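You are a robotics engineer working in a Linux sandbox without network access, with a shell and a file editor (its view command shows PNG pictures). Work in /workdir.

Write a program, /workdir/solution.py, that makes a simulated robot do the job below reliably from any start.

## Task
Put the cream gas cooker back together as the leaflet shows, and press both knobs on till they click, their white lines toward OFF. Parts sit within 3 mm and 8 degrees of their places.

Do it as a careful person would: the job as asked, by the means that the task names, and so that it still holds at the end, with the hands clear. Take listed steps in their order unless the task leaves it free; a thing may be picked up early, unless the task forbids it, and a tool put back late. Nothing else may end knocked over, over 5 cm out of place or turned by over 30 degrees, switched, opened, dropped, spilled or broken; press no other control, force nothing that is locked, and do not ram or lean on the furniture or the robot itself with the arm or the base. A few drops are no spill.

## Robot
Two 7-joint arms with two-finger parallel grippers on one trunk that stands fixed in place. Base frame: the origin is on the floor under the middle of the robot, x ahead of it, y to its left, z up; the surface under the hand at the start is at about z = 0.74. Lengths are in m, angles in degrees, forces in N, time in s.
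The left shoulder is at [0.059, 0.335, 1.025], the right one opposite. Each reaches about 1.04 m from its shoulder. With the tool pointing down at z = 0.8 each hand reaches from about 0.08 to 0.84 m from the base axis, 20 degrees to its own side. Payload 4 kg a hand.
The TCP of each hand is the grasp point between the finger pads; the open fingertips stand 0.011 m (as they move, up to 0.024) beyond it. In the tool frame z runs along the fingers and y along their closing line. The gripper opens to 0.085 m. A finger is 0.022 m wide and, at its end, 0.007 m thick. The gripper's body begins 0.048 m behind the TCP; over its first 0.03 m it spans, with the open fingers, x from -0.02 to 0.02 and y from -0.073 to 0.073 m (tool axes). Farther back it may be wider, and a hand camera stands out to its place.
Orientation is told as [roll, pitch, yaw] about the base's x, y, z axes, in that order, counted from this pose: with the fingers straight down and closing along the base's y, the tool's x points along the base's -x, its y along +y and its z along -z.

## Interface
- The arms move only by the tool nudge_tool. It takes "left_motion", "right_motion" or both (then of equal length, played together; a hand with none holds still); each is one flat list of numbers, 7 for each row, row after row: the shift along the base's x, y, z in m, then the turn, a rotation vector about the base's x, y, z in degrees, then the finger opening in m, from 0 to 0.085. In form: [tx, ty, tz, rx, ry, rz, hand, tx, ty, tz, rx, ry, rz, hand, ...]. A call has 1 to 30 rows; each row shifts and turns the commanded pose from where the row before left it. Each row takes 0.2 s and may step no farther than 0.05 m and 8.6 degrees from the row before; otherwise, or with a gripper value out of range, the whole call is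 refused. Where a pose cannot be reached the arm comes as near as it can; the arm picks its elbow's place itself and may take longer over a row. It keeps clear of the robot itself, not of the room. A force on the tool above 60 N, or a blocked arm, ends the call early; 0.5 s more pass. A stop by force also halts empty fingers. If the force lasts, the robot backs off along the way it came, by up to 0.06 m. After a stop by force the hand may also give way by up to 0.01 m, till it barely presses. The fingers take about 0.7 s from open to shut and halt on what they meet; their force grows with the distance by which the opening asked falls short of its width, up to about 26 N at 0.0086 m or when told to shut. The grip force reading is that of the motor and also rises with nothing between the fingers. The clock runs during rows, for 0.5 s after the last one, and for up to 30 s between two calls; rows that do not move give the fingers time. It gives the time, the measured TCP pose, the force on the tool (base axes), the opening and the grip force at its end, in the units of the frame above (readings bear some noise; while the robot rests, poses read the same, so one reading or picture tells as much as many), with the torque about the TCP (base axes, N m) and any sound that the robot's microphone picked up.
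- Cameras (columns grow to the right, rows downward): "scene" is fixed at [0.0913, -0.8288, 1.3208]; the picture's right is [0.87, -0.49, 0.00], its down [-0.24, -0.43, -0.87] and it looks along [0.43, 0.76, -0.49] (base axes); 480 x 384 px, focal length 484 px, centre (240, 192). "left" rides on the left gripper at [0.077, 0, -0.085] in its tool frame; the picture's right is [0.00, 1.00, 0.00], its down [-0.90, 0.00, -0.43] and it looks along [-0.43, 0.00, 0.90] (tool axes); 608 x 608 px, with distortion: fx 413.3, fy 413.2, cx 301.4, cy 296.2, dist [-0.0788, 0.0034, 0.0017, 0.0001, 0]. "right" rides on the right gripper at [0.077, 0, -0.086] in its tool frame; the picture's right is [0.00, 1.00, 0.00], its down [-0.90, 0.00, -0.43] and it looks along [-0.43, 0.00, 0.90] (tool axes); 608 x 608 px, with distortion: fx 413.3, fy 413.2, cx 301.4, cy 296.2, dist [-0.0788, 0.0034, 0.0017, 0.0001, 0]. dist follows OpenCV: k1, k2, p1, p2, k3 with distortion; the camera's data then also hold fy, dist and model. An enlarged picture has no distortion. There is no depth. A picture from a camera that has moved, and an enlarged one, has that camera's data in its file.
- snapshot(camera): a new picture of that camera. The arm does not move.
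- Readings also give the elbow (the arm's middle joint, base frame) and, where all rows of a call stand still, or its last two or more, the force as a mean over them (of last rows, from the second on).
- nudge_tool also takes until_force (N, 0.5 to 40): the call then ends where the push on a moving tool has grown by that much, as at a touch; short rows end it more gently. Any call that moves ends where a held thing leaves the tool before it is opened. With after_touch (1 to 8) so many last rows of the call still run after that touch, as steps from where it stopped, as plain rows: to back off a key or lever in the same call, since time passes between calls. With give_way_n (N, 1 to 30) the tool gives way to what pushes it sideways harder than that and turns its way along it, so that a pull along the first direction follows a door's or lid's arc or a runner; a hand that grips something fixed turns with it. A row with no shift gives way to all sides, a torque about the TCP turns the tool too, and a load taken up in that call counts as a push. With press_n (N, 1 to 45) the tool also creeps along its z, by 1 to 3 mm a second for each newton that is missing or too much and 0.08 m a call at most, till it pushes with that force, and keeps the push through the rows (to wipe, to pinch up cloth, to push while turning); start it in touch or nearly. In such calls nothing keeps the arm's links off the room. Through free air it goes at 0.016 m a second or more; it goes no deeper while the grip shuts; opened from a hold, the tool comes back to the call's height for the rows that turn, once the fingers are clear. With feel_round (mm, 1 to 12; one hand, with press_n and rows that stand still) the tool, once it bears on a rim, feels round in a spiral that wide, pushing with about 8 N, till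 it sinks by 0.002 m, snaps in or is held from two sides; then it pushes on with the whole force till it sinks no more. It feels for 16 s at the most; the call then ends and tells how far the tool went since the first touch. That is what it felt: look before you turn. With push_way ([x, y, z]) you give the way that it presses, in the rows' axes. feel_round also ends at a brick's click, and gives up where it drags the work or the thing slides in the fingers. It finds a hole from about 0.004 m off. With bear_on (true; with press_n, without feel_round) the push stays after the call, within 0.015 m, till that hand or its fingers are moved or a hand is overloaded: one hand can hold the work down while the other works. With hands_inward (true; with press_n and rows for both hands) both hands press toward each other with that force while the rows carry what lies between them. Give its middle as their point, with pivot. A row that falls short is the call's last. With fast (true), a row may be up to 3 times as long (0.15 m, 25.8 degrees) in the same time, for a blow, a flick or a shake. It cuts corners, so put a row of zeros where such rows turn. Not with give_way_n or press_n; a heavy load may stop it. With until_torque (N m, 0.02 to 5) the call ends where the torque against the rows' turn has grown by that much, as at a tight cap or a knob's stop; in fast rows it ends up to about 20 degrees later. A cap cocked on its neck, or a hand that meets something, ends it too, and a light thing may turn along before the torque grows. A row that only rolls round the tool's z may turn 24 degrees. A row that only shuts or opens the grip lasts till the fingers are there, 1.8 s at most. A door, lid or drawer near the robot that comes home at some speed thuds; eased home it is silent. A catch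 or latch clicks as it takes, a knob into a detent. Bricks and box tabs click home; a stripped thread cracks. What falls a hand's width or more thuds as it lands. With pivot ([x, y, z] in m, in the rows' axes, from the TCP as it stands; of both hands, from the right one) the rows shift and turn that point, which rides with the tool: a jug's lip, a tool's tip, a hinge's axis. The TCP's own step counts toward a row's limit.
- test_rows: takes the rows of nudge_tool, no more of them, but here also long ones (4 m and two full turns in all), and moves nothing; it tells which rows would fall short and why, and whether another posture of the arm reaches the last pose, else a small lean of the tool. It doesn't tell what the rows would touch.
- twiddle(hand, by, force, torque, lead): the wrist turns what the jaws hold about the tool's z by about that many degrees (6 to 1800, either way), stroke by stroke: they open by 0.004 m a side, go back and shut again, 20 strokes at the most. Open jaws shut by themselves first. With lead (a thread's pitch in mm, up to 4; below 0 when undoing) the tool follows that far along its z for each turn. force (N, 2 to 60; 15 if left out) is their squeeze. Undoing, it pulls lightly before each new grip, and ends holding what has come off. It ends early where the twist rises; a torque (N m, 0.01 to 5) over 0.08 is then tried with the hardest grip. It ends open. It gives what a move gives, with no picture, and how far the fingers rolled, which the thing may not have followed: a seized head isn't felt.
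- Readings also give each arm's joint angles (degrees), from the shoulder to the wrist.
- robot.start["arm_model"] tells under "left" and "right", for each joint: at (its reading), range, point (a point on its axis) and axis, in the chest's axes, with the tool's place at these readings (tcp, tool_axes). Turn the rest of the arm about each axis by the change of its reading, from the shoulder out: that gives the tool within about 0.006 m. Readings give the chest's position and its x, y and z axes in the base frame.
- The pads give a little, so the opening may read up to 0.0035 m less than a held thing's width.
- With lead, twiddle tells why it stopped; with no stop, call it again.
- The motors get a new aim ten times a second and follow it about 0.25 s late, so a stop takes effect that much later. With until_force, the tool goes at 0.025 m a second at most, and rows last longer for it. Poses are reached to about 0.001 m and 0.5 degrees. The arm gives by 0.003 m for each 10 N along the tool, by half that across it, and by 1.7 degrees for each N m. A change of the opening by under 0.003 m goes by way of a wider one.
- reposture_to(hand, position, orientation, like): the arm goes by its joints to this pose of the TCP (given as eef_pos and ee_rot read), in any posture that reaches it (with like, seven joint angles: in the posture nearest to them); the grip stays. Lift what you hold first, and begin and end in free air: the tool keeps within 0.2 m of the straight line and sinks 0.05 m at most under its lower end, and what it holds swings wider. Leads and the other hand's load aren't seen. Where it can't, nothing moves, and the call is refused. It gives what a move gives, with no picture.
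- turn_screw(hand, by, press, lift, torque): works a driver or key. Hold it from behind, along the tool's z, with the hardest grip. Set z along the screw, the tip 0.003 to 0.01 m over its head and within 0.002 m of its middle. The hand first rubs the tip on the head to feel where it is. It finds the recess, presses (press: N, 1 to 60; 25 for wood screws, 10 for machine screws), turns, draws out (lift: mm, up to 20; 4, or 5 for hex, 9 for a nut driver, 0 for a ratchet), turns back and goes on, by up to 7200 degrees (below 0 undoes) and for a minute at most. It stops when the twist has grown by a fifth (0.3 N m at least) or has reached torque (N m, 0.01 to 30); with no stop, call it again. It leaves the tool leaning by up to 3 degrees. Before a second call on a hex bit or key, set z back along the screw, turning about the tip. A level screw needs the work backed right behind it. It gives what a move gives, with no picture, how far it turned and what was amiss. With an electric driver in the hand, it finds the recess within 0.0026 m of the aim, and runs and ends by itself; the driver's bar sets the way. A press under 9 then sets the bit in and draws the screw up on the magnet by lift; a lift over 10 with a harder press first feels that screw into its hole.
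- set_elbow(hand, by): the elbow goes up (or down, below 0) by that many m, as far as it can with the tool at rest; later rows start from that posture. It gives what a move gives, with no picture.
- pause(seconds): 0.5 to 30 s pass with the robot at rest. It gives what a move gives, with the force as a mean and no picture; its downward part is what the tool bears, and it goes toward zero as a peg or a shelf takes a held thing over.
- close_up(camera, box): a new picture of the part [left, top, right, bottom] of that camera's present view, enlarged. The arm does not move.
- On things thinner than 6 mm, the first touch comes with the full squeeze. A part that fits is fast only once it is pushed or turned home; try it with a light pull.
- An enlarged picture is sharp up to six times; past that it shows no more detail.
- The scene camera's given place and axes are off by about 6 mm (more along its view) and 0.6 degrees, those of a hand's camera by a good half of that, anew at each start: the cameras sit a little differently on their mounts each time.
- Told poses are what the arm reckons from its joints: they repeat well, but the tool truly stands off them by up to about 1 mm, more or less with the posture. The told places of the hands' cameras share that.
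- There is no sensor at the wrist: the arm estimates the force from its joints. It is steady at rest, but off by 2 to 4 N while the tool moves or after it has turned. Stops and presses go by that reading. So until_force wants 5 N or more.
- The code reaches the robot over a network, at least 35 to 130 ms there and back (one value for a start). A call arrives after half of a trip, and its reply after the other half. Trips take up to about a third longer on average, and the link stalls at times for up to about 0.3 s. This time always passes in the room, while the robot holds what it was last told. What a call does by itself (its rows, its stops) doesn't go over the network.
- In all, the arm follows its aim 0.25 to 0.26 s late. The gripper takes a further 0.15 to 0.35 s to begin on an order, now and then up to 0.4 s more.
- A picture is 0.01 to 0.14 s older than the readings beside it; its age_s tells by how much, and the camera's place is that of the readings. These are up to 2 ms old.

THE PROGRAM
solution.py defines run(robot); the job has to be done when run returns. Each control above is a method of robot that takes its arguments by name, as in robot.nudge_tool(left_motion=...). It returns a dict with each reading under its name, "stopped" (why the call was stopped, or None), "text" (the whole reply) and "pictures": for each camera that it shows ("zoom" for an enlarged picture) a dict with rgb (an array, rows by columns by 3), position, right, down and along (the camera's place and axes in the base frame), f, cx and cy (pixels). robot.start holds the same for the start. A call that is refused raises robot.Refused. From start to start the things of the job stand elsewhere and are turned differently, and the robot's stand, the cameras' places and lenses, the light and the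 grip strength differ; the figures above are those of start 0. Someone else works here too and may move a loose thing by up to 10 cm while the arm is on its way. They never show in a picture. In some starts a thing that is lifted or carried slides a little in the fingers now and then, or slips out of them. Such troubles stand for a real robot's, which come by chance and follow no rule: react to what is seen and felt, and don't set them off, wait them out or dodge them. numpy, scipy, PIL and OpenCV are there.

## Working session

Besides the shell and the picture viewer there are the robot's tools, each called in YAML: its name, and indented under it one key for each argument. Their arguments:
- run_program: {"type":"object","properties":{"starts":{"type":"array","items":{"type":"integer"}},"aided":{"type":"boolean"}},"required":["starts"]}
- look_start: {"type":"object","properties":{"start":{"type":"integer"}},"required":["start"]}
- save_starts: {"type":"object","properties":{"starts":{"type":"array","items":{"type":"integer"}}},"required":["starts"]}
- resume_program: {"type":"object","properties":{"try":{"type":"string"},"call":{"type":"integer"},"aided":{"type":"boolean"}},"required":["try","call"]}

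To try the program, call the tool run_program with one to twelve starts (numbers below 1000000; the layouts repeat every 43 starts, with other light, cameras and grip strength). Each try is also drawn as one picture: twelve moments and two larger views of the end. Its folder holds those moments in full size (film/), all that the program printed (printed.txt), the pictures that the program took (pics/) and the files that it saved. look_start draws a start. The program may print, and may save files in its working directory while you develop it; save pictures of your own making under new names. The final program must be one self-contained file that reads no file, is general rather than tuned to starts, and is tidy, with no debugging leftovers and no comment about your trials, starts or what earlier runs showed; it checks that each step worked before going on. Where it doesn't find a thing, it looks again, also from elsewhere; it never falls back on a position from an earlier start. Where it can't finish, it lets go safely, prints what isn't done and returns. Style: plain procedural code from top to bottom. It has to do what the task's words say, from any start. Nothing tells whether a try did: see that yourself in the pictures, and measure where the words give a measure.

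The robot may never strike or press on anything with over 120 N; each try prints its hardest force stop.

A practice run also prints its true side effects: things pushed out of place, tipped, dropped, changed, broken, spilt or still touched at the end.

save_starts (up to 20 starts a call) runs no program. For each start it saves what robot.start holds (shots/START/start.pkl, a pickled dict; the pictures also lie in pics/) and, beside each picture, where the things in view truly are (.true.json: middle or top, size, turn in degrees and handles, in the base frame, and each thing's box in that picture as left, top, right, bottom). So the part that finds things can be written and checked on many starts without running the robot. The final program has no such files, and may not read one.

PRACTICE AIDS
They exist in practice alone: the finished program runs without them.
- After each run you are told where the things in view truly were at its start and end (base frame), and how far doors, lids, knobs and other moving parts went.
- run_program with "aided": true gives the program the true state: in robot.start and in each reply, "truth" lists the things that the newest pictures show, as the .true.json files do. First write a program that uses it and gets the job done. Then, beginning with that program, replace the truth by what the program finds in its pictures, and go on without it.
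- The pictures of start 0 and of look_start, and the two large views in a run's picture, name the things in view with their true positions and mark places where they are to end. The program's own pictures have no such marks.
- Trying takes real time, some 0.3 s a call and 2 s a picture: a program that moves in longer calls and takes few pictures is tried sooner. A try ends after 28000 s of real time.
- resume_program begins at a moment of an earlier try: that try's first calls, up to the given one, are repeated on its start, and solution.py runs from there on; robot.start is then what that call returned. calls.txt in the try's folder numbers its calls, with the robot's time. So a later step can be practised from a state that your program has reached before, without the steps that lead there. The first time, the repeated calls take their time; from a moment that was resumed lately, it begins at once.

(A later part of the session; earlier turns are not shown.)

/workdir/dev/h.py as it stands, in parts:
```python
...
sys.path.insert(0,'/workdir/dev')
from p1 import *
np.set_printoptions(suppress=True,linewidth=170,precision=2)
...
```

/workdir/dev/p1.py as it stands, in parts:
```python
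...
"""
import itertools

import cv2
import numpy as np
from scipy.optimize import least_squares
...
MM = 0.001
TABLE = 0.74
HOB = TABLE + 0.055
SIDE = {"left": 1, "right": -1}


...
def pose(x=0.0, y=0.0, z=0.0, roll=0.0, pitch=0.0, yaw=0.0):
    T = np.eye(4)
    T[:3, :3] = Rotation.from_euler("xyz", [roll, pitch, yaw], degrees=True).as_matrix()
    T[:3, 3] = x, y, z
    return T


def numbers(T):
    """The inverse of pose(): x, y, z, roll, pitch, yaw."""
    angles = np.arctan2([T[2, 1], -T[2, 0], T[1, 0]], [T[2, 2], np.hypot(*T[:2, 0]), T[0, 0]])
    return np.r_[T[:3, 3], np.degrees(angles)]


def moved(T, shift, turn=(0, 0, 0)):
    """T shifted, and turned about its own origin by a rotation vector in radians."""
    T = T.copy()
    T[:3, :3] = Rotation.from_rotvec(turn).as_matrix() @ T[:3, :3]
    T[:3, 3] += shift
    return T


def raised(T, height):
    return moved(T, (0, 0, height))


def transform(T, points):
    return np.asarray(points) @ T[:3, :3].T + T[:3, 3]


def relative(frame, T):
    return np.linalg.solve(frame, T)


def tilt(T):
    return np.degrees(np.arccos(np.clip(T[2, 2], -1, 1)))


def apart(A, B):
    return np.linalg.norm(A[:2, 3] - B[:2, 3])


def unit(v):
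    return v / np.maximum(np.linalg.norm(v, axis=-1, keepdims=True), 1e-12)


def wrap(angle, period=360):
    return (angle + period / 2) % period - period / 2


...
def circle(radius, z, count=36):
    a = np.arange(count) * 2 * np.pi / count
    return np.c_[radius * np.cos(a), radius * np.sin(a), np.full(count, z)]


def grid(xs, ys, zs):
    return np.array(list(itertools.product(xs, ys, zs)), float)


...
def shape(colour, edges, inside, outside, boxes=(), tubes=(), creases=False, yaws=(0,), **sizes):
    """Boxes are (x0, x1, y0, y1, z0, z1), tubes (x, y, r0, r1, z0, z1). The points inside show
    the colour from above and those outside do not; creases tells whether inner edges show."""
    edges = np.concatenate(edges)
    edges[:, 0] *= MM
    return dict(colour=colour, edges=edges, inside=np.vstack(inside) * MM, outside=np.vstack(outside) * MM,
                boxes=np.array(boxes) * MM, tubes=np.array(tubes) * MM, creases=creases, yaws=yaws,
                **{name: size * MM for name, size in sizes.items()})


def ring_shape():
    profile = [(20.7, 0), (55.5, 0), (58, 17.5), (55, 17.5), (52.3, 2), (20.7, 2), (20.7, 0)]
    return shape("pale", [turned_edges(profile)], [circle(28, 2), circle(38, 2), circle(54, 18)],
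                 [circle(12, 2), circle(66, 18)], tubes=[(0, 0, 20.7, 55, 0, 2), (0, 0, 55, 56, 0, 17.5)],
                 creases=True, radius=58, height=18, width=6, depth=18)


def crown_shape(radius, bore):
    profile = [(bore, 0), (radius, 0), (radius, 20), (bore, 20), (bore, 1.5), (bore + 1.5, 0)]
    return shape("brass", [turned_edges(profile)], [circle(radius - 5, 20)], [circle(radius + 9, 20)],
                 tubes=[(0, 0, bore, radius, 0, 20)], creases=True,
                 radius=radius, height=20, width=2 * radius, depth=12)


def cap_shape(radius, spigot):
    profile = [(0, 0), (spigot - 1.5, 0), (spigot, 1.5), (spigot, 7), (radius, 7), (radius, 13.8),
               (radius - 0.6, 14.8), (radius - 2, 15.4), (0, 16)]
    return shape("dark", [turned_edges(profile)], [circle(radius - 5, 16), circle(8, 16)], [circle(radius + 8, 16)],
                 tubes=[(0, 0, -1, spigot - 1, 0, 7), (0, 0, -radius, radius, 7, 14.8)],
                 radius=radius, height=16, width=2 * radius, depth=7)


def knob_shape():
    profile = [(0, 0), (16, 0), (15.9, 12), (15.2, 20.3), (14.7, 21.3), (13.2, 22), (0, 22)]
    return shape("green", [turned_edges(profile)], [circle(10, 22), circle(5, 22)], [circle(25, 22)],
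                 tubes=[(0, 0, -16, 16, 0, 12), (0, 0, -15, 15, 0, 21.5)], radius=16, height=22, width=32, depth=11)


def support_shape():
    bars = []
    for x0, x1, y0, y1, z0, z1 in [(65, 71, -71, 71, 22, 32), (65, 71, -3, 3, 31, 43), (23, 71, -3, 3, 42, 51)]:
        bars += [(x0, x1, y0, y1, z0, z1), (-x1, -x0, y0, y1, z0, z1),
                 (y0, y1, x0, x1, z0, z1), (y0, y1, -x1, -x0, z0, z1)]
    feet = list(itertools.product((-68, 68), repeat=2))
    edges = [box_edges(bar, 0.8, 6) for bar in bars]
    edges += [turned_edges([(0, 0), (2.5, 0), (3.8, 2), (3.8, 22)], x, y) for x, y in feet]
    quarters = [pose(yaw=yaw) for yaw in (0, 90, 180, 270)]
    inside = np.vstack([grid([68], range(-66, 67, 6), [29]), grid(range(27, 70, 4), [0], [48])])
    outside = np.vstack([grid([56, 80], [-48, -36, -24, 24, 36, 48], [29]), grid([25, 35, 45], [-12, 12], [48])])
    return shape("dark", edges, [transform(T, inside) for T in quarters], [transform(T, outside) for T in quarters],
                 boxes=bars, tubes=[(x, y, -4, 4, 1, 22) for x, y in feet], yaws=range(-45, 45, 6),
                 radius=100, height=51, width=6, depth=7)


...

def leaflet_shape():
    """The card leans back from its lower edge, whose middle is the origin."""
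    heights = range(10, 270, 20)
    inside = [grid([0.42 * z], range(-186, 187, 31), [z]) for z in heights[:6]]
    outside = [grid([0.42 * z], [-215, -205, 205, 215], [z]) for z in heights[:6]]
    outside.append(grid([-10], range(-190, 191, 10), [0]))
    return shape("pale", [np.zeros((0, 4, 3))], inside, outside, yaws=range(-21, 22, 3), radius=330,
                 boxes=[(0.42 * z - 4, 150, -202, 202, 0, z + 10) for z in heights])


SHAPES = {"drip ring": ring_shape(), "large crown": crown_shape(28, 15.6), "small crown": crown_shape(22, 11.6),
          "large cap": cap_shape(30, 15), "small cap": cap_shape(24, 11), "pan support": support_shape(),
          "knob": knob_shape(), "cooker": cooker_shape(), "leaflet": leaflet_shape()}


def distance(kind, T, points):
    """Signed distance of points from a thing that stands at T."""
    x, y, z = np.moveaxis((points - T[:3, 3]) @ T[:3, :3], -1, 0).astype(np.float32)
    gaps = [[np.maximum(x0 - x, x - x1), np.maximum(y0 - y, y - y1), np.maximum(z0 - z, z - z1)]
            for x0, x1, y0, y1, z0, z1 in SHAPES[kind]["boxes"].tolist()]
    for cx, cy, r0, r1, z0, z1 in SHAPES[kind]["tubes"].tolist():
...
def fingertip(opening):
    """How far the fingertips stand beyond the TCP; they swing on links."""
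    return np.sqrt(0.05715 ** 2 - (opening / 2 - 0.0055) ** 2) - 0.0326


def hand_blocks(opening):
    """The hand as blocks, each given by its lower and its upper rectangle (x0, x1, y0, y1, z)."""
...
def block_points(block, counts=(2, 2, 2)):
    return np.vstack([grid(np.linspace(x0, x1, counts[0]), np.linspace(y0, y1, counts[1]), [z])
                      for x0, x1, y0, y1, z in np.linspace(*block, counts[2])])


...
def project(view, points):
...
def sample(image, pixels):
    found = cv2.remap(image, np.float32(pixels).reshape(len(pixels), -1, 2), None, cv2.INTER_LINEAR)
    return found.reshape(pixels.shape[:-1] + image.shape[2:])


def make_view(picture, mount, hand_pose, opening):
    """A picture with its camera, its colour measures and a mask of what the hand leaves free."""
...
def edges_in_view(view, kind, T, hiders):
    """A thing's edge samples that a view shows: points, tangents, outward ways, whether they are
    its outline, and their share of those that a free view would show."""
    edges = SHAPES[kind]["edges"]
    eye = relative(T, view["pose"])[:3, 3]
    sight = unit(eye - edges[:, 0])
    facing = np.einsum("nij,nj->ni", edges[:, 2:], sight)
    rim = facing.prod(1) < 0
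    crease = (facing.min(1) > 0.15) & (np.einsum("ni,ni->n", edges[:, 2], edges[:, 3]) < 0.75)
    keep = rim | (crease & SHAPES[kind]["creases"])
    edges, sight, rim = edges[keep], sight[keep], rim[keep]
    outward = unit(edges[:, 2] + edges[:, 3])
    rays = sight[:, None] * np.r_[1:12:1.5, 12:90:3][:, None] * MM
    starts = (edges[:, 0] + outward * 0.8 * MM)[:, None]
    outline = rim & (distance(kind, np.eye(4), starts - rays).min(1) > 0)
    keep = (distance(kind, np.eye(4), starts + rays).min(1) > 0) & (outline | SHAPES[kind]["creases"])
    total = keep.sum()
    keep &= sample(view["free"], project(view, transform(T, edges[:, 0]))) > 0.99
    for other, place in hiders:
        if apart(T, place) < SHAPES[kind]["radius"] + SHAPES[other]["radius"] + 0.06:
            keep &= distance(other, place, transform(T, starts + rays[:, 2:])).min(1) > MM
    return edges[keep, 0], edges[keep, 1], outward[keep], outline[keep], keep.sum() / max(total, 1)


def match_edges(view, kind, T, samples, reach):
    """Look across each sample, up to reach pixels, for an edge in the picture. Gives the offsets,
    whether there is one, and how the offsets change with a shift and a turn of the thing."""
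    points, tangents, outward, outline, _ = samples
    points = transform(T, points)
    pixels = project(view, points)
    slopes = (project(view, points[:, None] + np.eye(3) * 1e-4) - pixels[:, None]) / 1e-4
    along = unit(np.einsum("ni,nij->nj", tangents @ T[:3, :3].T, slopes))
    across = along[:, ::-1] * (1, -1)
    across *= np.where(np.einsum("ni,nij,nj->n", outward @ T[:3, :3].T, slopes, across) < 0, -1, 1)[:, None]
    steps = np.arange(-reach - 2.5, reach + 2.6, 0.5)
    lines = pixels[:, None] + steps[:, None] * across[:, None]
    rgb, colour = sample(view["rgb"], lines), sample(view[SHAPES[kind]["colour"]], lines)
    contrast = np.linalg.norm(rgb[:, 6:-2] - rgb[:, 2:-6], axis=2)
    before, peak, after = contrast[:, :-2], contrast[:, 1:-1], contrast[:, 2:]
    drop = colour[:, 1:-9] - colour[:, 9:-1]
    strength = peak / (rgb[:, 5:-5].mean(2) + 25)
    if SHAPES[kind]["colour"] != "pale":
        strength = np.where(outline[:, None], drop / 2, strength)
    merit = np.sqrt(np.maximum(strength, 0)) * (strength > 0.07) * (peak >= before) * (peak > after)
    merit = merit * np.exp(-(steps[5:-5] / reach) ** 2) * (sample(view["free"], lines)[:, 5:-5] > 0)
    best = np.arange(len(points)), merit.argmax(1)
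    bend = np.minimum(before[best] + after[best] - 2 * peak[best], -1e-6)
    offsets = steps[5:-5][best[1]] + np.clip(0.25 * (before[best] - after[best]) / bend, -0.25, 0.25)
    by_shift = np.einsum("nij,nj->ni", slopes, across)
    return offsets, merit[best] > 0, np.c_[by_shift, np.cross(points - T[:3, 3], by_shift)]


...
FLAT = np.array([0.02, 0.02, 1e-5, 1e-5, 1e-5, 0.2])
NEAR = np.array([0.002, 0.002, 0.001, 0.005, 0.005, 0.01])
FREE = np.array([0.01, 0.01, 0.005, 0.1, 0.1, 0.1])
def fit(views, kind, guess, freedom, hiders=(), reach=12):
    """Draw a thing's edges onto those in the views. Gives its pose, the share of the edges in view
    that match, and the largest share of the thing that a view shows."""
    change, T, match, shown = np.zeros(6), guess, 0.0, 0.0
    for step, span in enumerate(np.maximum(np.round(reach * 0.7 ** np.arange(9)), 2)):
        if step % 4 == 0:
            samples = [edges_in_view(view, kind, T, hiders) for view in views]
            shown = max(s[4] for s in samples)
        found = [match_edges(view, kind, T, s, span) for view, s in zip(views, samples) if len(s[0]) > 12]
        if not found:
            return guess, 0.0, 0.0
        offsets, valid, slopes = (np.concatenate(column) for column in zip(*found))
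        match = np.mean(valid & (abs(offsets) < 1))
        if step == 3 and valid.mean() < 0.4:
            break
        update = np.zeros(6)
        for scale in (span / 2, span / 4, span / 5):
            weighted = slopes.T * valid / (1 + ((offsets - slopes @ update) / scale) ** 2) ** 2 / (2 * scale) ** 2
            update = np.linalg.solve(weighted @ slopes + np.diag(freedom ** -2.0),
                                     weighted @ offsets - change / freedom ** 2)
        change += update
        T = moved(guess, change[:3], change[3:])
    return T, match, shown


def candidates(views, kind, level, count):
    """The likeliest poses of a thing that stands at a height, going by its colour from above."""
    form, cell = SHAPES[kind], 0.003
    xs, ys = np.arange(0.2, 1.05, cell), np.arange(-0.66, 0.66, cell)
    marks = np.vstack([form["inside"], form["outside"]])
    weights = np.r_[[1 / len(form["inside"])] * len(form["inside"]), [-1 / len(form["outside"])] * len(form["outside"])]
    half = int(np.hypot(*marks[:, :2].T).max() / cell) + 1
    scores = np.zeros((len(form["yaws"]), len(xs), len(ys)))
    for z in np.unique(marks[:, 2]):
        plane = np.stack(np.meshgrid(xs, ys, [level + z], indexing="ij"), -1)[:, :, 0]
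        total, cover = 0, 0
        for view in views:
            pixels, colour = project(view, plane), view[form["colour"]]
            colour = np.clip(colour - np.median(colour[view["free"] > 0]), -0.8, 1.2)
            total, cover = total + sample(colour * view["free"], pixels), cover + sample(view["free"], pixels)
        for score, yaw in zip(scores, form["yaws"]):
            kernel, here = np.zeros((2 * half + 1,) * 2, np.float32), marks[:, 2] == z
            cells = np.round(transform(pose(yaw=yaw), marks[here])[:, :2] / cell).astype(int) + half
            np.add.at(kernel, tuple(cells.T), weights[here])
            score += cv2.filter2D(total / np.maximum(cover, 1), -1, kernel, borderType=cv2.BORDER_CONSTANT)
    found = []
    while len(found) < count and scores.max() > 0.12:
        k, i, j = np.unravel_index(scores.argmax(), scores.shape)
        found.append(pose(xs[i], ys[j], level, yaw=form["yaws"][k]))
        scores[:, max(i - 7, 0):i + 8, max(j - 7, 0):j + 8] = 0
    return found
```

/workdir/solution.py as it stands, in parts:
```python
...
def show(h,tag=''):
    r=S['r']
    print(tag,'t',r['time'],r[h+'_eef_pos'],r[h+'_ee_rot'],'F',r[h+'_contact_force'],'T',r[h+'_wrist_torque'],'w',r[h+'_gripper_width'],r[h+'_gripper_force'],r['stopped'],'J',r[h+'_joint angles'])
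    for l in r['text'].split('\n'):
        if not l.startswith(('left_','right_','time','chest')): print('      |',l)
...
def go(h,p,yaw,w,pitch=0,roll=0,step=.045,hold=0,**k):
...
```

```bash
cd /workdir/dev; python3 - <<'E'
s=open('p1.py').read()
def R(a,b):
    global s
    assert a in s,a
    s=s.replace(a,b)
R("import itertools\n","import itertools\nimport re\nfrom types import SimpleNamespace\n")
R("""                **{name: size * MM for name, size in sizes.items()})""","""                **{name: size * MM for name, size in sizes.items()})""")
R("""the colour from above and those outside do not; creases tells whether inner edges show.\"\"\"""","""the colour from above and those outside do not; creases tells whether inner edges show.
    A part is gripped across its width at the height grip, with the fingertips down at tips.\"\"\"""")
R("height=18, width=6, depth=18)","height=18, width=6, grip=11, tips=4.4)")
R("height=20, width=2 * radius, depth=12)","height=20, width=2 * radius, grip=12, tips=4)")
R("height=16, width=2 * radius, depth=7)","height=16, width=2 * radius, grip=11, tips=4.5)")
R("radius=16, height=22, width=32, depth=11)","\n                 radius=16, height=22, width=32, grip=10, tips=4)")
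R("21.5)], \n","21.5)],\n")
R("height=51, width=6, depth=7)","height=51, width=6, grip=47, tips=38)")
a=s.index("def leaflet_shape"); b=s.index("SHAPES = ")
s=s[:a]+'''def leaflet_shape():
    """The card leans back from its lower edge, whose middle is the origin."""
    inside = [grid([z / 2], np.linspace(-200, 200, 21), [z]) for z in (10, 50, 90)]
    outside = [grid([z / 2], [-240, -230, -220, 220, 230, 240], [z]) for z in (10, 50, 90)]
    outside.append(grid([-10], range(-200, 201, 10), [0]))
    return shape("pale", [np.zeros((0, 4, 3))], inside, outside, yaws=range(-21, 22, 3), radius=330,
                 boxes=[(z / 2 - 5, 195, -215, 215, 0, z + 10) for z in range(0, 270, 20)])


'''+s[b:]
R("""    points, tangents, outward, outline, _ = samples
    points = transform(T, points)
    pixels = project(view, points)
    slopes = (project(view, points[:, None] + np.eye(3) * 1e-4) - pixels[:, None]) / 1e-4
    along = unit(np.einsum("ni,nij->nj", tangents @ T[:3, :3].T, slopes))
    across = along[:, ::-1] * (1, -1)
    across *= np.where(np.einsum("ni,nij,nj->n", outward @ T[:3, :3].T, slopes, across) < 0, -1, 1)[:, None]
""","""    points, tangents, outward, outline, _ = samples
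    pixels = project(view, transform(T, points))
    slopes = (project(view, transform(T, points[:, None] + np.eye(3) * 1e-4)) - pixels[:, None]) / 1e-4
    across = unit(np.einsum("ni,nij->nj", tangents, slopes))[:, ::-1] * (1, -1)
    across *= np.where(np.einsum("ni,nij,nj->n", outward, slopes, across) < 0, -1, 1)[:, None]
""")
R("np.cross(points - T[:3, 3], by_shift)","np.cross(points, by_shift)")
R("T = moved(guess, change[:3], change[3:])","T = guess @ offset(change)")
R('''def moved(T, shift, turn=(0, 0, 0)):
    """T shifted, and turned about its own origin by a rotation vector in radians."""
    T = T.copy()
    T[:3, :3] = Rotation.from_rotvec(turn).as_matrix() @ T[:3, :3]
    T[:3, 3] += shift
    return T


def raised(T, height):
    return moved(T, (0, 0, height))
''','''def offset(change):
    """The pose made of a shift and a rotation vector in radians."""
    T = np.eye(4)
    T[:3, :3] = Rotation.from_rotvec(change[3:6]).as_matrix()
    T[:3, 3] = change[:3]
    return T


def raised(T, height):
    T = T.copy()
    T[..., 2, 3] += height
    return T
''')
R("""    change, T, match, shown = np.zeros(6), guess, 0.0, 0.0
""","""    if len(SHAPES[kind]["yaws"]) == 1:
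        freedom = np.r_[freedom[:5], 1e-5]
    change, T, match, shown = np.zeros(6), guess, 0.0, 0.0
""")
R("rays = sight[:, None] * np.r_[1:12:1.5, 12:90:3][:, None] * MM","rays = sight[:, None] * np.r_[1:12:1.5, 12:90:3][:, None] * MM\n    long_rays = sight[:, None] * np.r_[4:140:4, 140:320:30][:, None] * MM")
R("""        if apart(T, place) < SHAPES[kind]["radius"] + SHAPES[other]["radius"] + 0.06:
            keep &= distance(other, place, transform(T, starts + rays[:, 2:])).min(1) > MM
""","""        if apart(T, place) < SHAPES[kind]["radius"] + SHAPES[other]["radius"] + 0.06:
            keep[keep] = distance(other, place, transform(T, (starts + long_rays)[keep])).min(1) > 1.2 * MM
""")
R('''def candidates(views, kind, level, count):
    """The likeliest poses of a thing that stands at a height, going by its colour from above."""
    form, cell = SHAPES[kind], 0.003
    xs, ys = np.arange(0.2, 1.05, cell), np.arange(-0.66, 0.66, cell)
''','''def candidates(views, kind, level, count, beyond=0.0):
    """The likeliest poses of a thing that stands at a height, going by its colour from above."""
    form, cell = SHAPES[kind], 0.003
    xs, ys = np.arange(0.12, 1.1, cell), np.arange(-0.69, 0.69, cell)
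''')
R("    found = []\n    while len(found)","    scores[:, xs < beyond] = 0\n    found = []\n    while len(found)")
s+='''

def turn_to_line(view, T):
    """A knob's pose turned so that its white line points along -x, or None if no line shows."""
    spokes = np.stack([circle(radius, 22, 120) for radius in (6, 8, 10, 12)]) * MM
    white = -sample(view["dark"], project(view, transform(T, spokes))).mean(0)
    white -= np.median(white)
    if white.max() < 0.2:
        return None
    near = white.argmax() + np.arange(-8, 9)
    weights = np.maximum(white[near % 120] - white.max() / 2, 0)
    return T @ pose(yaw=3 * np.average(near, weights=weights) + 180)
'''
open('p1.py','w').write(s)
E
cat > p2.py <<'E'


# ---------------------------------------------------------------- reach and clearance

def arm_angles(hand, poses):
    """For hand poses, with the elbow up: the wrist's distance from the shoulder, how far the wrist
    bends, and how far the hand is rolled (180 less the last joint's reading)."""
    upper, lower, side = 0.421, 0.314, SIDE[hand]
    wrist = poses[:, :3, 3] + 0.31 * poses[:, :3, 2] - (0.06, side * 0.335, 1.025)
    span, way = np.linalg.norm(wrist, axis=1, keepdims=True), unit(wrist)
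    up = np.array([0, side * 0.15, 1])
    ahead = np.clip((span ** 2 + upper ** 2 - lower ** 2) / (2 * span), -upper, upper)
    elbow = way * ahead + unit(up - way * (way @ up)[:, None]) * np.sqrt(upper ** 2 - ahead ** 2)
    x, y, z = np.einsum("ni,nij->jn", unit(wrist - elbow), poses[:, :3, :3])
    return span[:, 0], np.degrees(np.arccos(-z)), -side * np.degrees(np.arctan2(y, x)) % 360


def slack(hand, poses):
    """About how many degrees the arm has to spare at each pose."""
    span, bend, roll = arm_angles(hand, poses)
    return np.min([500 * (0.727 - span), 500 * (span - 0.245), 115 - bend, bend - 10, roll - 12, 348 - roll], 0)


def hand_points(opening):
    return np.vstack([block_points(block, (3, 3, 4)) for block in hand_blocks(opening)])


def clearance(things, poses, points):
    """For each hand pose, how near its points come to the things and the table, up to 0.03 m."""
    points = np.einsum("nij,kj->nki", poses[:, :3, :3], points) + poses[:, None, :3, 3]
    gaps = np.minimum(points[..., 2] - TABLE + 0.01, 0.03)
    for kind, T in things:
        reach = SHAPES[kind]["radius"] + 0.03
        near = (abs(points - T[:3, 3] - (0, 0, 0.01)) < reach).all(-1)
        gaps[near] = np.minimum(gaps[near], distance(kind, T, points[near]))
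    return gaps.min(1)


def overhang(world, poses, points):
    """For each hand pose, how far it stands out to the side of the worktop, where a wall may be."""
    across = relative(world.cooker, poses)[:, 1]
    return np.maximum(abs(across[:, :3] @ points.T + across[:, 3:]).max(1) - 0.49, 0)


def strain(world, hand, poses, points, things):
    """A cost for each hand pose; TOO_MUCH or more where it is out of reach or would touch something."""
    spare, gap = slack(hand, poses), np.zeros(len(poses))
    gap[spare > 0] = clearance(things, poses[spare > 0], points)
    return (np.maximum(1 - spare / 15, 0) ** 2 + 3 * np.maximum(1 - gap / 0.013, 0) ** 2
            + (overhang(world, poses, points) / 0.025) ** 2 + TOO_MUCH * (gap < 0.002))


def obstacles(world, but=None):
    things = [("cooker", world.cooker)] + world.fixed + world.loose
    return [thing for thing in things if thing is not but]


# ---------------------------------------------------------------- moving

def note(world, reply):
    world.readings.update(reply)
    world.heard += re.findall(r"snap|click|pop", " ".join(re.findall(r"heard: (.*)", reply["text"])))
    for line in reply["text"].split("\n"):  #DBG
        if re.search("heard|reach|stopped|back", line) and "as much as was asked" not in line: log(world, "  |", line[:200])  #DBG


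def tool(world, hand):
    return pose(*world.readings[hand + "_eef_pos"], *world.readings[hand + "_ee_rot"])


def width(world, hand):
    return world.readings[hand + "_gripper_width"]


def holding(world, hand):
    return world.opening[hand] == 0 and width(world, hand) > 0.0015


def leg(start, end, step=0.03):
    """Evenly spaced poses between two sets of pose numbers, easing in and out if there are many."""
    change = end - start
    count = int(np.ceil(max(np.linalg.norm(change[:3]) / step, abs(change[3:]).sum() / 7.5, 1)))
    speeds = [1] * count if count < 3 or step < 0.01 else [0.3, 0.7] + [1] * (count - 2) + [0.7, 0.3]
    return [pose(*(start + change * share)) for share in np.cumsum(speeds) / count]


def follow(world, hand, poses, **options):
    """Take the hand through poses, one a row. Tells whether it got to the last."""
    last = tool(world, hand)
    for first in range(0, len(poses), 30):
        rows = []
        for T in poses[first:first + 30]:
            turn = Rotation.from_matrix(T[:3, :3] @ last[:3, :3].T).as_rotvec(degrees=True)
            rows += [*(T[:3, 3] - last[:3, 3]), *turn, world.opening[hand]]
            last = T
        note(world, world.robot.nudge_tool(**{hand + "_motion": [float(value) for value in rows]}, **options))
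        miss = abs(numbers(relative(last, tool(world, hand))))
        if world.readings["stopped"] or miss[:3].max() > 0.008 or miss[3:].max() > 3:
            return False
    return True


def straight(world, hand, goal, step=0.03, **options):
    start, end = numbers(tool(world, hand)), numbers(goal)
    end[3:] = start[3:] + wrap(end[3:] - start[3:])
    return follow(world, hand, leg(start, end, step), **options)


def set_grip(world, hand, opening):
    world.opening[hand] = opening
    follow(world, hand, [tool(world, hand)] * 2)


def route(world, hand, goal, points):
    """Poses that lead to the goal: directly if that is free, else round by the robot's side.
    The hand turns the way that its last joint allows."""
    start, end = numbers(tool(world, hand)), numbers(goal)
    roll = arm_angles(hand, goal[None])[2][0] - (180 - world.readings[hand + "_joint angles"][6])
    turned = start[5] + SIDE[hand] * roll
    end[5] = turned + wrap(end[5] - turned)
    options = []
    for rise, back in itertools.product((0, 0.06), (np.inf, 0.1, 0, -0.1, -0.2)):
        corners = np.array([start, start, end, end])
        corners[1:3, 0] = np.minimum(corners[1:3, 0], max(world.cooker[0, 3] + back, 0.42))
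        if back < np.inf:
            corners[1:3, 0] = np.maximum(corners[1:3, 0], 0.42)
            corners[1:3, 1] = np.clip(corners[1:3, 1], *(world.cooker[1, 3] + np.array([-0.3, 0.3])))
        corners[1:3, 2] += rise
        poses = np.array([T for a, b in zip(corners, corners[1:]) if (a != b).any() for T in leg(a, b)] or [goal])
        gap = clearance(obstacles(world), poses, points).min()
        cost = (len(poses) / 30 + max(8 - slack(hand, poses).min(), 0) / 4 + (0.03 - gap) / 0.004
                + overhang(world, poses, points).max() / 0.01)
        options.append((cost, poses))
    return min(options, key=lambda option: option[0])[1]


def rise(world, hand, points):
    """Lift the hand till its points are above all that stands on the table or the cooker."""
    here = tool(world, hand)
    height = CARRY - transform(here, points)[:, 2].min()
    if height > 0.005:
        straight(world, hand, raised(here, height), 0.02)


def travel(world, hand, goal, load=np.zeros((0, 3))):
    """Take the hand, with the points of its load, through free air. Tells whether it got there."""
    points = np.vstack([hand_points(width(world, hand)), load])
    if world.busy not in (None, hand):
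        park(world)
    world.busy = hand
    for attempt in range(3):
        rise(world, hand, points)
        if len(load) and not holding(world, hand):
            return False
        if follow(world, hand, route(world, hand, goal, points)):
            log(world, "  at", hand, mm(goal), "J", np.int32(world.readings[hand + "_joint angles"]), "model", np.round(np.ravel(arm_angles(hand, goal[None])), 2))  #DBG
            return True
        log(world, "  TRAVEL FAILED", hand, mm(goal), mm(tool(world, hand)), world.readings[hand + "_joint angles"])  #DBG
        note(world, world.robot.set_elbow(hand=hand, by=0.2))
    return False


def park(world):
    """Take the busy hand out of the way."""
    hand = world.busy
    travel(world, hand, pose(0.38, SIDE[hand] * 0.36, 1.02, yaw=SIDE[hand] * 60))
    world.busy = None


# ---------------------------------------------------------------- looking

def snapshot(world, hand):
    reply = world.robot.snapshot(camera=hand)
    note(world, reply)
    world.npic = getattr(world, "npic", 0) + 1  #DBG
    log(world, "  pic", world.npic, hand, width(world, hand))  #DBG
    view = make_view(reply["pictures"][hand], world.mount[hand], tool(world, hand), width(world, hand))
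    dump(world, hand)  #DBG
    return view


def look_at(world, hand, target, span, slant, yaw):
    """A view of a point from about that far, that slanted and with the hand about that far turned
    outward, or None if the hand can't get there."""
    options = list(itertools.product((span, span - 0.06), range(0, 51, 10), range(0, 360, 15)))
    sight = np.array([np.sin(np.radians(12)), 0, -np.cos(np.radians(12))])
    poses = np.array([pose(*target, 0, 12 - s, SIDE[hand] * y) @ pose(*(-CAMERA - d * sight)) for d, s, y in options])
    cost = np.array([(span - d) / 0.1 + abs(s - slant) / 20 + abs(wrap(y - yaw)) / 45 for d, s, y in options])
    points = hand_points(0.085)
    cost += strain(world, hand, poses, points, []) + TOO_MUCH * (clearance(obstacles(world), poses, points) < 0.029)
    world.opening[hand] = 0.085
    if cost.min() < TOO_MUCH and travel(world, hand, poses[cost.argmin()]):
        return snapshot(world, hand)
    return None


def best_fit(view, kind, guesses, freedom, hiders=(), reach=12):
    """The first fit that matches well, else the best."""
    fits = []
    for guess in guesses:
        fits.append(fit([view], kind, guess, freedom, hiders, reach))
        if fits[-1][1] > 0.8:
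            break
    return max(fits, key=lambda found: found[1])


def fit_cooker(view, guess):
    guesses = [guess @ pose(x * MM, y * MM, z * MM) for x, y, z in
               [(0, 0, 0), (7, 0, 0), (-7, 0, 0), (0, 7, 0), (0, -7, 0), (0, 0, 9), (0, 0, -9)]]
    return best_fit(view, "cooker", guesses, FREE * (1, 1, 2, 0.2, 0.2, 1), reach=14)


def find_cooker(world):
    """Find the cooker in the first pictures, or else in pictures from other places."""
    views = [make_view(world.robot.start["pictures"][hand], np.eye(4), tool(world, hand), 0.085) for hand in SIDE]
    for hand, x in [(None, None)] + list(itertools.product(SIDE, (0.4, 0.55))):
        if hand and travel(world, hand, pose(x, SIDE[hand] * 0.1, 1.08, yaw=SIDE[hand] * 20)):
            views = [snapshot(world, hand)]
        for guess in candidates(views, "cooker", HOB, 3):
            T, match, shown = max((fit_cooker(view, guess) for view in views), key=lambda f: f[1] * f[2])
            if match > 0.45 and shown > 0.4:
                world.cooker = pose(*T[:2, 3], HOB, yaw=numbers(T)[5])
                return True
    return False


def calibrate(world, hand, views):
    """Work out how the hand's camera sits, from views of the cooker. Tells whether they agree."""
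    marks, seen = grid([-0.113, -0.068, 0, 0.068], [-0.15, -0.083, 0, 0.083, 0.15], [0.008]), []
    for view in views:
        T, match, shown = fit_cooker(view, world.cooker)
        log(world, "  cooker", mm(T), round(match, 2), round(shown, 2))  #DBG
        pixels = project(view, transform(T, marks))
        free = sample(view["free"], pixels) > 0
        if match > 0.45 and shown > 0.5:
            seen.append((view, marks[free], pixels[free]))

    def misses(x):
        cooker = pose(x[6], x[7], HOB, yaw=x[8])
        rows = [project(dict(view, pose=view["told"] @ offset(x)), transform(cooker, points)) - pixels
                for view, points, pixels in seen]
        return np.r_[np.vstack(rows).ravel(), x[:3] / 0.004, x[3:6] / 0.006]

    if len(seen) < 3:
        return False
    result = least_squares(misses, np.r_[np.zeros(6), numbers(world.cooker)[[0, 1, 5]]], loss="soft_l1", x_scale="jac")
    log(world, "CAL", hand, np.round(result.x[:3] * 1000, 1), np.round(np.degrees(result.x[3:6]), 2), np.round(result.x[6:], 4), result.fun.std().round(2))  #DBG
    world.mount[hand] = offset(result.x)
    world.cooker = pose(*result.x[6:8], HOB, yaw=result.x[8])
    for view in views:
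        view["pose"] = view["told"] @ world.mount[hand]
    return np.median(abs(result.fun)) < 1


def study_cooker(world):
    """Look at the cooker from several sides with each hand, calibrate, and find the leaflet."""
    fronts = []
    for hand, side in SIDE.items():
        views = []
        for x, y, span, slant, yaw in [(-0.03, 0, 0.27, 0, 170), (-0.03, 0.03, 0.32, 10, 90), (0.05, 0.05, 0.36, 40, 0),
                                       (-0.03, 0, 0.3, 20, 30), (-0.03, 0, 0.25, 10, 135), (-0.03, 0, 0.25, 10, 60)]:
            view = look_at(world, hand, transform(world.cooker, (x, side * y, 0)), span, slant, yaw)
            views += [view] if view else []
            if len(views) >= 3 and calibrate(world, hand, views):
                break
        else:
            return False
        fronts += views
    world.fixed += [("leaflet", T) for T in candidates(fronts, "leaflet", TABLE, 1, world.cooker[0, 3] + 0.11)]
    log(world, "LEAFLET", [mm(relative(world.cooker, T @ pose(0.0965))) for _, T in world.fixed])  #DBG
    return True


def locate(world, view, kind, guess, but=None):
    """Fit a loose part that stands upright. Gives its pose (None if it isn't there) and whether
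    the view is fit to tell."""
    T, match, shown = fit([view], kind, guess, FLAT, obstacles(world, but))
    if shown < 0.55 or unit(view["pose"][:3, 3] - T[:3, 3])[2] < 0.65:
        return None, False
    form = SHAPES[kind]
    inside, outside = (np.median(sample(view[form["colour"]], project(view, transform(T, form[side]))))
                       for side in ("inside", "outside"))
    if match > 0.4: log(world, "    loc", kind, mm(T), round(match, 2), round(shown, 2), round(float(inside - outside), 2))  #DBG
    if match < 0.55 or inside - outside < (0.1 if form["colour"] == "pale" else 0.4):
        return None, True
    return (turn_to_line(view, T) if kind == "knob" else T), True


def take_stock(world, view):
    """Bring the list of loose parts up to date with what a view shows."""
    for thing in list(world.loose):
        T, clear = locate(world, view, *thing, but=thing)
        if clear:
            world.loose = [other for other in world.loose if other is not thing]
            world.loose += [] if T is None else [(thing[0], T)]
            if T is None: log(world, "  GONE", thing[0], mm(thing[1]))  #DBG
    for kind in sorted({kind for kind, _ in world.steps}, key=lambda kind: -SHAPES[kind]["radius"]):
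        for guess in candidates([view], kind, TABLE, 4):
            if all(apart(guess, T) > 0.02 for _, T in world.loose):
                T, _ = locate(world, view, kind, guess)
                world.loose += [] if T is None else [(kind, T)]
                if T is not None: log(world, "  NEW", kind, mm(T))  #DBG


def missing(world):
    needed, known = [kind for kind, _ in world.steps], [kind for kind, _ in world.loose]
    return [kind for kind in needed if needed.count(kind) > known.count(kind)]


def search(world, near=None):
    """Look over the table, beginning near a pose if given, till every loose part is found."""
    spots = [(x, side * y) for x, y in [(0, 0.36), (0.17, 0.36), (-0.17, 0.36), (-0.21, 0.05), (0.14, 0.1), (0, 0.52),
                                        (0.3, 0.4), (-0.28, 0.3), (0, 0.24)] for side in (-1, 1)]
    targets = transform(world.cooker, [(x, y, TABLE - HOB) for x, y in spots])
    if near is not None:
        targets = sorted(targets, key=lambda target: np.linalg.norm(target[:2] - near[:2, 3]))
    for target in targets:
        if not missing(world):
            break
        log(world, "SEARCH", missing(world))  #DBG
        view = look_at(world, "left" if target[1] > world.cooker[1, 3] else "right", target, 0.41, 0, 90)
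        if view:
            take_stock(world, view)


# ---------------------------------------------------------------- grasping

def wide(kind):
    """The opening with which the fingers go round a part."""
    return SHAPES[kind]["width"] + 0.018


def grasps(kind):
    """Hand poses in a part's frame, each with a cost for how far the hand leans."""
    form = SHAPES[kind]
    if kind == "drip ring":
        holds = [pose(0, side * 0.0554, form["grip"], roll=-side * 10) for side in (1, -1)]
    else:
        holds = [pose(0.033 if kind == "pan support" else 0, 0, form["grip"])]
    for lean, hold in itertools.product((0, -12, 12, -22, 22, -32, 32), holds):
        angle = np.radians(abs(lean))
        overlap = (form["grip"] - form["tips"] - 0.011 * np.sin(angle)) / np.cos(angle)
        yield abs(lean) / 30, hold @ pose(pitch=lean) @ pose(z=fingertip(form["width"]) - overlap)


def spins(kind):
    return np.array([pose(yaw=yaw) for yaw in range(0, 360, 90 if kind == "pan support" else 10)])


def plan_move(world, thing, place):
    """The easiest way to take a loose part to a place: cost, hand, and its poses at both ends."""
    kind, T = thing
    points, things = hand_points(wide(kind)), obstacles(world, thing)
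    points = np.vstack([points, points[points[:, 2] < 0.02] + (0, 0, 0.006)])
    best = (TOO_MUCH, None, None, None)
    for (lean, grasp), hand in itertools.product(grasps(kind), SIDE):
        if lean < best[0]:
            ends = [end @ spins(kind) @ grasp for end in (T, place)]
            costs = [np.maximum(strain(world, hand, poses, points, things),
                                strain(world, hand, raised(poses, CARRY - end[2, 3]), points, things))
                     + abs(arm_angles(hand, poses)[2] - 90) / 900 - 0.3 * SIDE[hand] * end[1, 3] + 0.2
                     for end, poses in zip((T, place), ends)]
            i, j = [sum(costs).argmin()] * 2 if kind == "knob" else [cost.argmin() for cost in costs]
            if lean + costs[0][i] + costs[1][j] < best[0]:
                best = lean + costs[0][i] + costs[1][j], hand, ends[0][i], ends[1][j]
    return best


def load_points(kind, held):
    return transform(held, SHAPES[kind]["edges"][::5, 0])


def pick(world, hand, thing, goal):
    """Go to a loose part, make sure that it is still there, and grip it. Gives its pose in the hand."""
    kind, T = thing
    grasp = relative(T, goal)
    world.opening[hand] = wide(kind)
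    if not travel(world, hand, raised(goal, max(CARRY - T[2, 3], 0.06))):
        return None
    for height in (0.045, 0.012):
        take_stock(world, snapshot(world, hand))
        same = [other for other in world.loose if other[0] == kind and apart(other[1], T) < 0.008
                and abs(numbers(relative(T, other[1]))[5]) < 12]
        if not same:
            return None
        thing, T = same[0], same[0][1]
        if clearance(obstacles(world, thing), (T @ grasp)[None], hand_points(wide(kind)))[0] < MM:
            return None
        guard = dict(step=0.005, until_force=8) if height < 0.04 else {}
        if not straight(world, hand, raised(T @ grasp, height), **guard):
            return None
    if not straight(world, hand, T @ grasp, 0.004, until_force=8):
        return None
    set_grip(world, hand, 0)
    log(world, "  GRIP", kind, mm(relative(T @ grasp, tool(world, hand))), width(world, hand), world.readings[hand + "_gripper_force"], world.readings[hand + "_contact_force"])  #DBG
    if abs(width(world, hand) - SHAPES[kind]["width"]) > 0.0042:
        set_grip(world, hand, wide(kind))
        return None
    world.loose = [other for other in world.loose if other is not thing]
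    return relative(tool(world, hand), T)


# ---------------------------------------------------------------- fitting the parts

def see_in_hand(world, view, kind, held):
    """Where the part now is in the hand; it may have slid or swung between the fingers."""
    grip = pose(z=0.008 - fingertip(SHAPES[kind]["width"]))
    guesses = [view["hand"] @ grip @ pose(z=-drop, pitch=swing) @ relative(grip, held)
               for drop, swing in itertools.product((0, 0.006), (0, -10, 10, -22, 22))]
    T, match, shown = best_fit(view, kind, guesses, FREE * (1, 0.3, 1, 1, 1, 0.3), reach=16)
    if kind == "knob" and match >= 0.4:
        T = turn_to_line(view, T)
    log(world, "  HELD", kind, None if T is None else mm(relative(view["hand"] @ held, T)), round(match, 2), round(shown, 2))  #DBG
    return held if T is None or match < 0.4 else relative(view["hand"], T)


def pose_over(kind, place, hand_pose, held):
    """The hand pose that puts the held part at a place, with no more turning than the part needs."""
    yaw = numbers(relative(place, hand_pose @ held))[5]
    yaw = {"knob": 0, "pan support": 90 * round(yaw / 90)}.get(kind, yaw)
    return place @ pose(yaw=yaw) @ np.linalg.inv(held)


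def clicked(world):
    return bool(world.heard) and world.heard[-1] != "pop"


def lower(world, hand, kind, goal):
    """Lower the held part gently till it bears. Gives how far above the goal it came to rest."""
    world.heard.clear()
    if straight(world, hand, raised(goal, 0.03)) and straight(world, hand, raised(goal, 0.015), 0.004, until_force=8):
        log(world, "  ABOVE", mm(relative(goal, tool(world, hand))))  #DBG
        if straight(world, hand, raised(goal, 0.004), 0.002, until_force=8):
            straight(world, hand, raised(goal, -0.002), 0.001, until_force=7)
    log(world, "  DOWN", mm(relative(goal, tool(world, hand))), world.readings[hand + "_contact_force"], bool(world.readings["stopped"]), world.heard)  #DBG
    return tool(world, hand)[2, 3] - goal[2, 3]


def press_knob(world, hand):
    """Push the knob on a little at a time till it clicks."""
    for _ in range(4):
        if not clicked(world) and world.readings[hand + "_contact_force"][2] < 14:
            straight(world, hand, raised(tool(world, hand), -0.0015), 0.001)
            log(world, "  PRESS", mm(tool(world, hand)), world.readings[hand + "_contact_force"], world.heard)  #DBG
    return clicked(world)


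def insert(world, hand, kind, held, seat, goal):
    """Carry the held part over its seat, line it up by eye and set it in. Tells whether it went in,
    and where it is in the hand."""
    for shift in [(0, 0), (0, 0), (2, 0), (-2, 0), (0, 2), (0, -2)]:
        for _ in range(3):
            if not travel(world, hand, raised(goal, CARRY - HOB - seat[2, 3]), load_points(kind, held)):
                return False, held
            view, before = snapshot(world, hand), goal
            held = see_in_hand(world, view, kind, held)
            cooker, match, shown = fit([view], "cooker", world.cooker, NEAR, world.fixed + [(kind, view["hand"] @ held)], 6)
            log(world, "  HOB", mm(relative(world.cooker @ seat, cooker @ seat)), round(match, 2), round(shown, 2))  #DBG
            x, y, _, _, _, yaw = numbers((cooker if match > 0.45 else world.cooker) @ seat)
            place = pose(x + shift[0] * MM, y + shift[1] * MM, HOB + seat[2, 3], yaw=yaw)
            goal = pose_over(kind, place, view["hand"], held)
            if abs(numbers(relative(before, goal))[3:]).max() < 5:
                break
        height = lower(world, hand, kind, goal)
        if not holding(world, hand):
            return False, held
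        if height < 0.0025 and (kind != "knob" or press_knob(world, hand)):
            return True, held
    return False, held


def seated(world, view, kind, seat):
    """Whether a view shows a part in its seat."""
    place = world.cooker @ seat
    hiders = [thing for thing in obstacles(world) if thing[0] != kind or apart(thing[1], place) > 0.01]
    T, match, shown = fit([view], kind, place, FREE, hiders, 6)
    miss = numbers(relative(place, T))
    log(world, "  SEATED?", kind, mm(relative(place, T)), round(match, 2), round(shown, 2))  #DBG
    return match > 0.45 and np.hypot(*miss[:2]) < 0.003 and abs(miss[2]) < 0.004 and tilt(T) < 6


def free_spots(world, kind):
    """Places on the table within easy reach where a part has the most room."""
    spots = transform(world.cooker, grid(np.arange(-0.2, 0.15, 0.02), np.arange(-0.4, 0.41, 0.02), [TABLE - HOB]))
    room = np.min([distance(other, T, spots) if other in ("cooker", "leaflet") else
                   np.linalg.norm(spots - T[:3, 3], axis=1) - SHAPES[other]["radius"] for other, T in obstacles(world)], 0)
    room -= SHAPES[kind]["radius"]
    merit = np.minimum(room, 0.06) - 0.1 * np.hypot(spots[:, 0] - 0.5, abs(spots[:, 1]) - 0.25)
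    return [pose(*spots[i]) for i in np.argsort(-merit)[:5] if room[i] > 0.005]


def set_down(world, hand, kind, held, place, goal):
    """Put the held part on the table and let go."""
    if travel(world, hand, raised(goal, CARRY - place[2, 3]), load_points(kind, held)):
        view = snapshot(world, hand)
        held = see_in_hand(world, view, kind, held)
        lower(world, hand, kind, pose_over(kind, place, view["hand"], held))
    elif holding(world, hand):
        straight(world, hand, raised(tool(world, hand), TABLE - CARRY), 0.004, until_force=6)
    if holding(world, hand):
        x, y, _, _, _, yaw = numbers(tool(world, hand) @ held)
        world.loose.append((kind, pose(x, y, TABLE, yaw=yaw)))
    set_grip(world, hand, wide(kind))


def fit_part(world, kind, seat):
    """One go at bringing a part to its seat. Tells whether it sits there."""
    if kind in missing(world):
        search(world, world.last)
    things = [thing for thing in world.loose if thing[0] == kind]
    if not things:
        return False
    thing = max(things, key=lambda thing: thing[1][1, 3] * seat[1, 3])
    place = world.cooker @ seat
    cost, hand, take, give = plan_move(world, thing, place)
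    direct = hand is not None
    for spot in free_spots(world, kind):
        if hand is None:
            place = spot
            cost, hand, take, give = plan_move(world, thing, place)
    log(world, "PLAN", kind, mm(thing[1]), round(cost, 2), hand, direct, *([] if hand is None else [mm(take), mm(give)]))  #DBG
    world.last = thing[1]
    held = None if hand is None else pick(world, hand, thing, take)
    if held is None:
        return False
    if not direct:
        set_down(world, hand, kind, held, place, give)
        return False
    done, held = insert(world, hand, kind, held, seat, give)
    if not done:
        world.last = tool(world, hand)
        set_down(world, hand, kind, held, thing[1], take)
        return False
    set_grip(world, hand, wide(kind))
    straight(world, hand, raised(tool(world, hand), 0.08), 0.015)
    return seated(world, snapshot(world, hand), kind, seat) and (kind != "knob" or clicked(world))


def run(robot):
    world = SimpleNamespace(robot=robot, readings=dict(robot.start), heard=[], busy="right", last=None,
                            opening=dict.fromkeys(SIDE, 0.085), mount=dict.fromkeys(SIDE, np.eye(4)),
                            cooker=pose(0.6, 0, HOB), fixed=[], loose=[], steps=list(STEPS))
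    if find_cooker(world) and study_cooker(world):
        for kind, seat in STEPS:
            if not any(fit_part(world, kind, seat) for _ in range(4)):
                break
            world.fixed.append((kind, world.cooker @ seat))
            world.steps.pop(0)
    park(world)
    for kind, seat in world.steps:
        print("Not done:", "left" if seat[1, 3] > 0 else "right", kind)
LOG = []  #DBG
def mm(T): n = numbers(T); return "[" + " ".join("%.1f" % v for v in np.r_[n[:3] * 1000, n[3:]]) + "]"  #DBG
def log(world, *a): open("log.txt", "a").write("%6.1f " % world.readings["time"] + " ".join(map(str, a)) + "\n")  #DBG
def dump(world, hand):  #DBG
    import pickle; pickle.dump({**{k: v for k, v in vars(world).items() if k not in ("robot", "readings")}, "hand": hand, "readings": {k: v for k, v in world.readings.items() if k != "pictures"}}, open("states.pkl", "ab"))  #DBG
E
python3 - <<'E'
s=open('/workdir/dev/p1.py').read()
s=s.replace('''SIDE = {"left": 1, "right": -1}
''','''CARRY = HOB + 0.075
SIDE = {"left": 1, "right": -1}
CAMERA = np.array([-0.077, 0, 0.085])
TOO_MUCH = 10
''')
s=s.replace('''"leaflet": leaflet_shape()}
''','''"leaflet": leaflet_shape()}

# The leaflet's steps in order: each part with its seat in the cooker's frame.
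STEPS = [(kind, pose(x * MM, y * MM, z * MM)) for kind, x, y, z in [
    ("drip ring", 0, -83, 0), ("drip ring", 0, 83, 0), ("small crown", 0, -83, 6), ("large crown", 0, 83, 6),
    ("small cap", 0, -83, 19), ("large cap", 0, 83, 19), ("pan support", 0, 83, 0), ("pan support", 0, -83, 0),
    ("knob", -113, -83, 3), ("knob", -113, 83, 3)]]
''')
open('/workdir/dev/p1.py','w').write(s)
E
cat p1.py p2.py > sol.py; rm p1.py p2.py; sed -i 's/from p1 import/from sol import/' h.py; cp sol.py ../solution.py; python3 -c "import sol"
```

```text
(no output)
```

run_program:
  starts: [0]

```text
start 0: the program ran to its end; ended at 370 s after 208 calls; force stops 0; side effects: none; picture: runs/012_start0/film.png
truly, at the start (base frame, m): steel drip ring middle [0.456, 0.239, 0.749], turned 50.0 degrees; large brass burner crown middle [0.532, -0.409, 0.75], turned 61.0 degrees; large black burner cap middle [0.456, 0.418, 0.748], turned -123.0 degrees; iron pan support middle [0.63, 0.27, 0.765], turned -88.0 degrees; steel drip ring middle [0.373, -0.278, 0.749], turned -86.0 degrees; small brass burner crown middle [0.36, 0.393, 0.75], turned -47.0 degrees; small black burner cap middle [0.628, -0.424, 0.748], turned -59.0 degrees; iron pan support middle [0.638, -0.247, 0.765], turned -173.0 degrees; green cooker knob middle [0.598, 0.419, 0.751], turned -87.0 degrees; green cooker knob middle [0.445, -0.396, 0.751], turned -85.0 degrees
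truly, at the end (base frame, m): steel drip ring middle [0.541, 0.082, 0.804], turned -19.0 degrees; large brass burner crown middle [0.54, 0.083, 0.811], turned 110.0 degrees; large black burner cap middle [0.539, 0.083, 0.822], turned -144.0 degrees; iron pan support middle [0.54, 0.083, 0.82], turned -90.0 degrees; steel drip ring middle [0.54, -0.082, 0.804], turned -86.0 degrees; small brass burner crown middle [0.54, -0.083, 0.811], turned -67.0 degrees; small black burner cap middle [0.54, -0.083, 0.822], turned -21.0 degrees; iron pan support middle [0.54, -0.083, 0.82], turned -180.0 degrees; green cooker knob middle [0.427, 0.083, 0.809], turned -88.0 degrees; green cooker knob middle [0.427, -0.083, 0.809], turned -92.0 degrees
```

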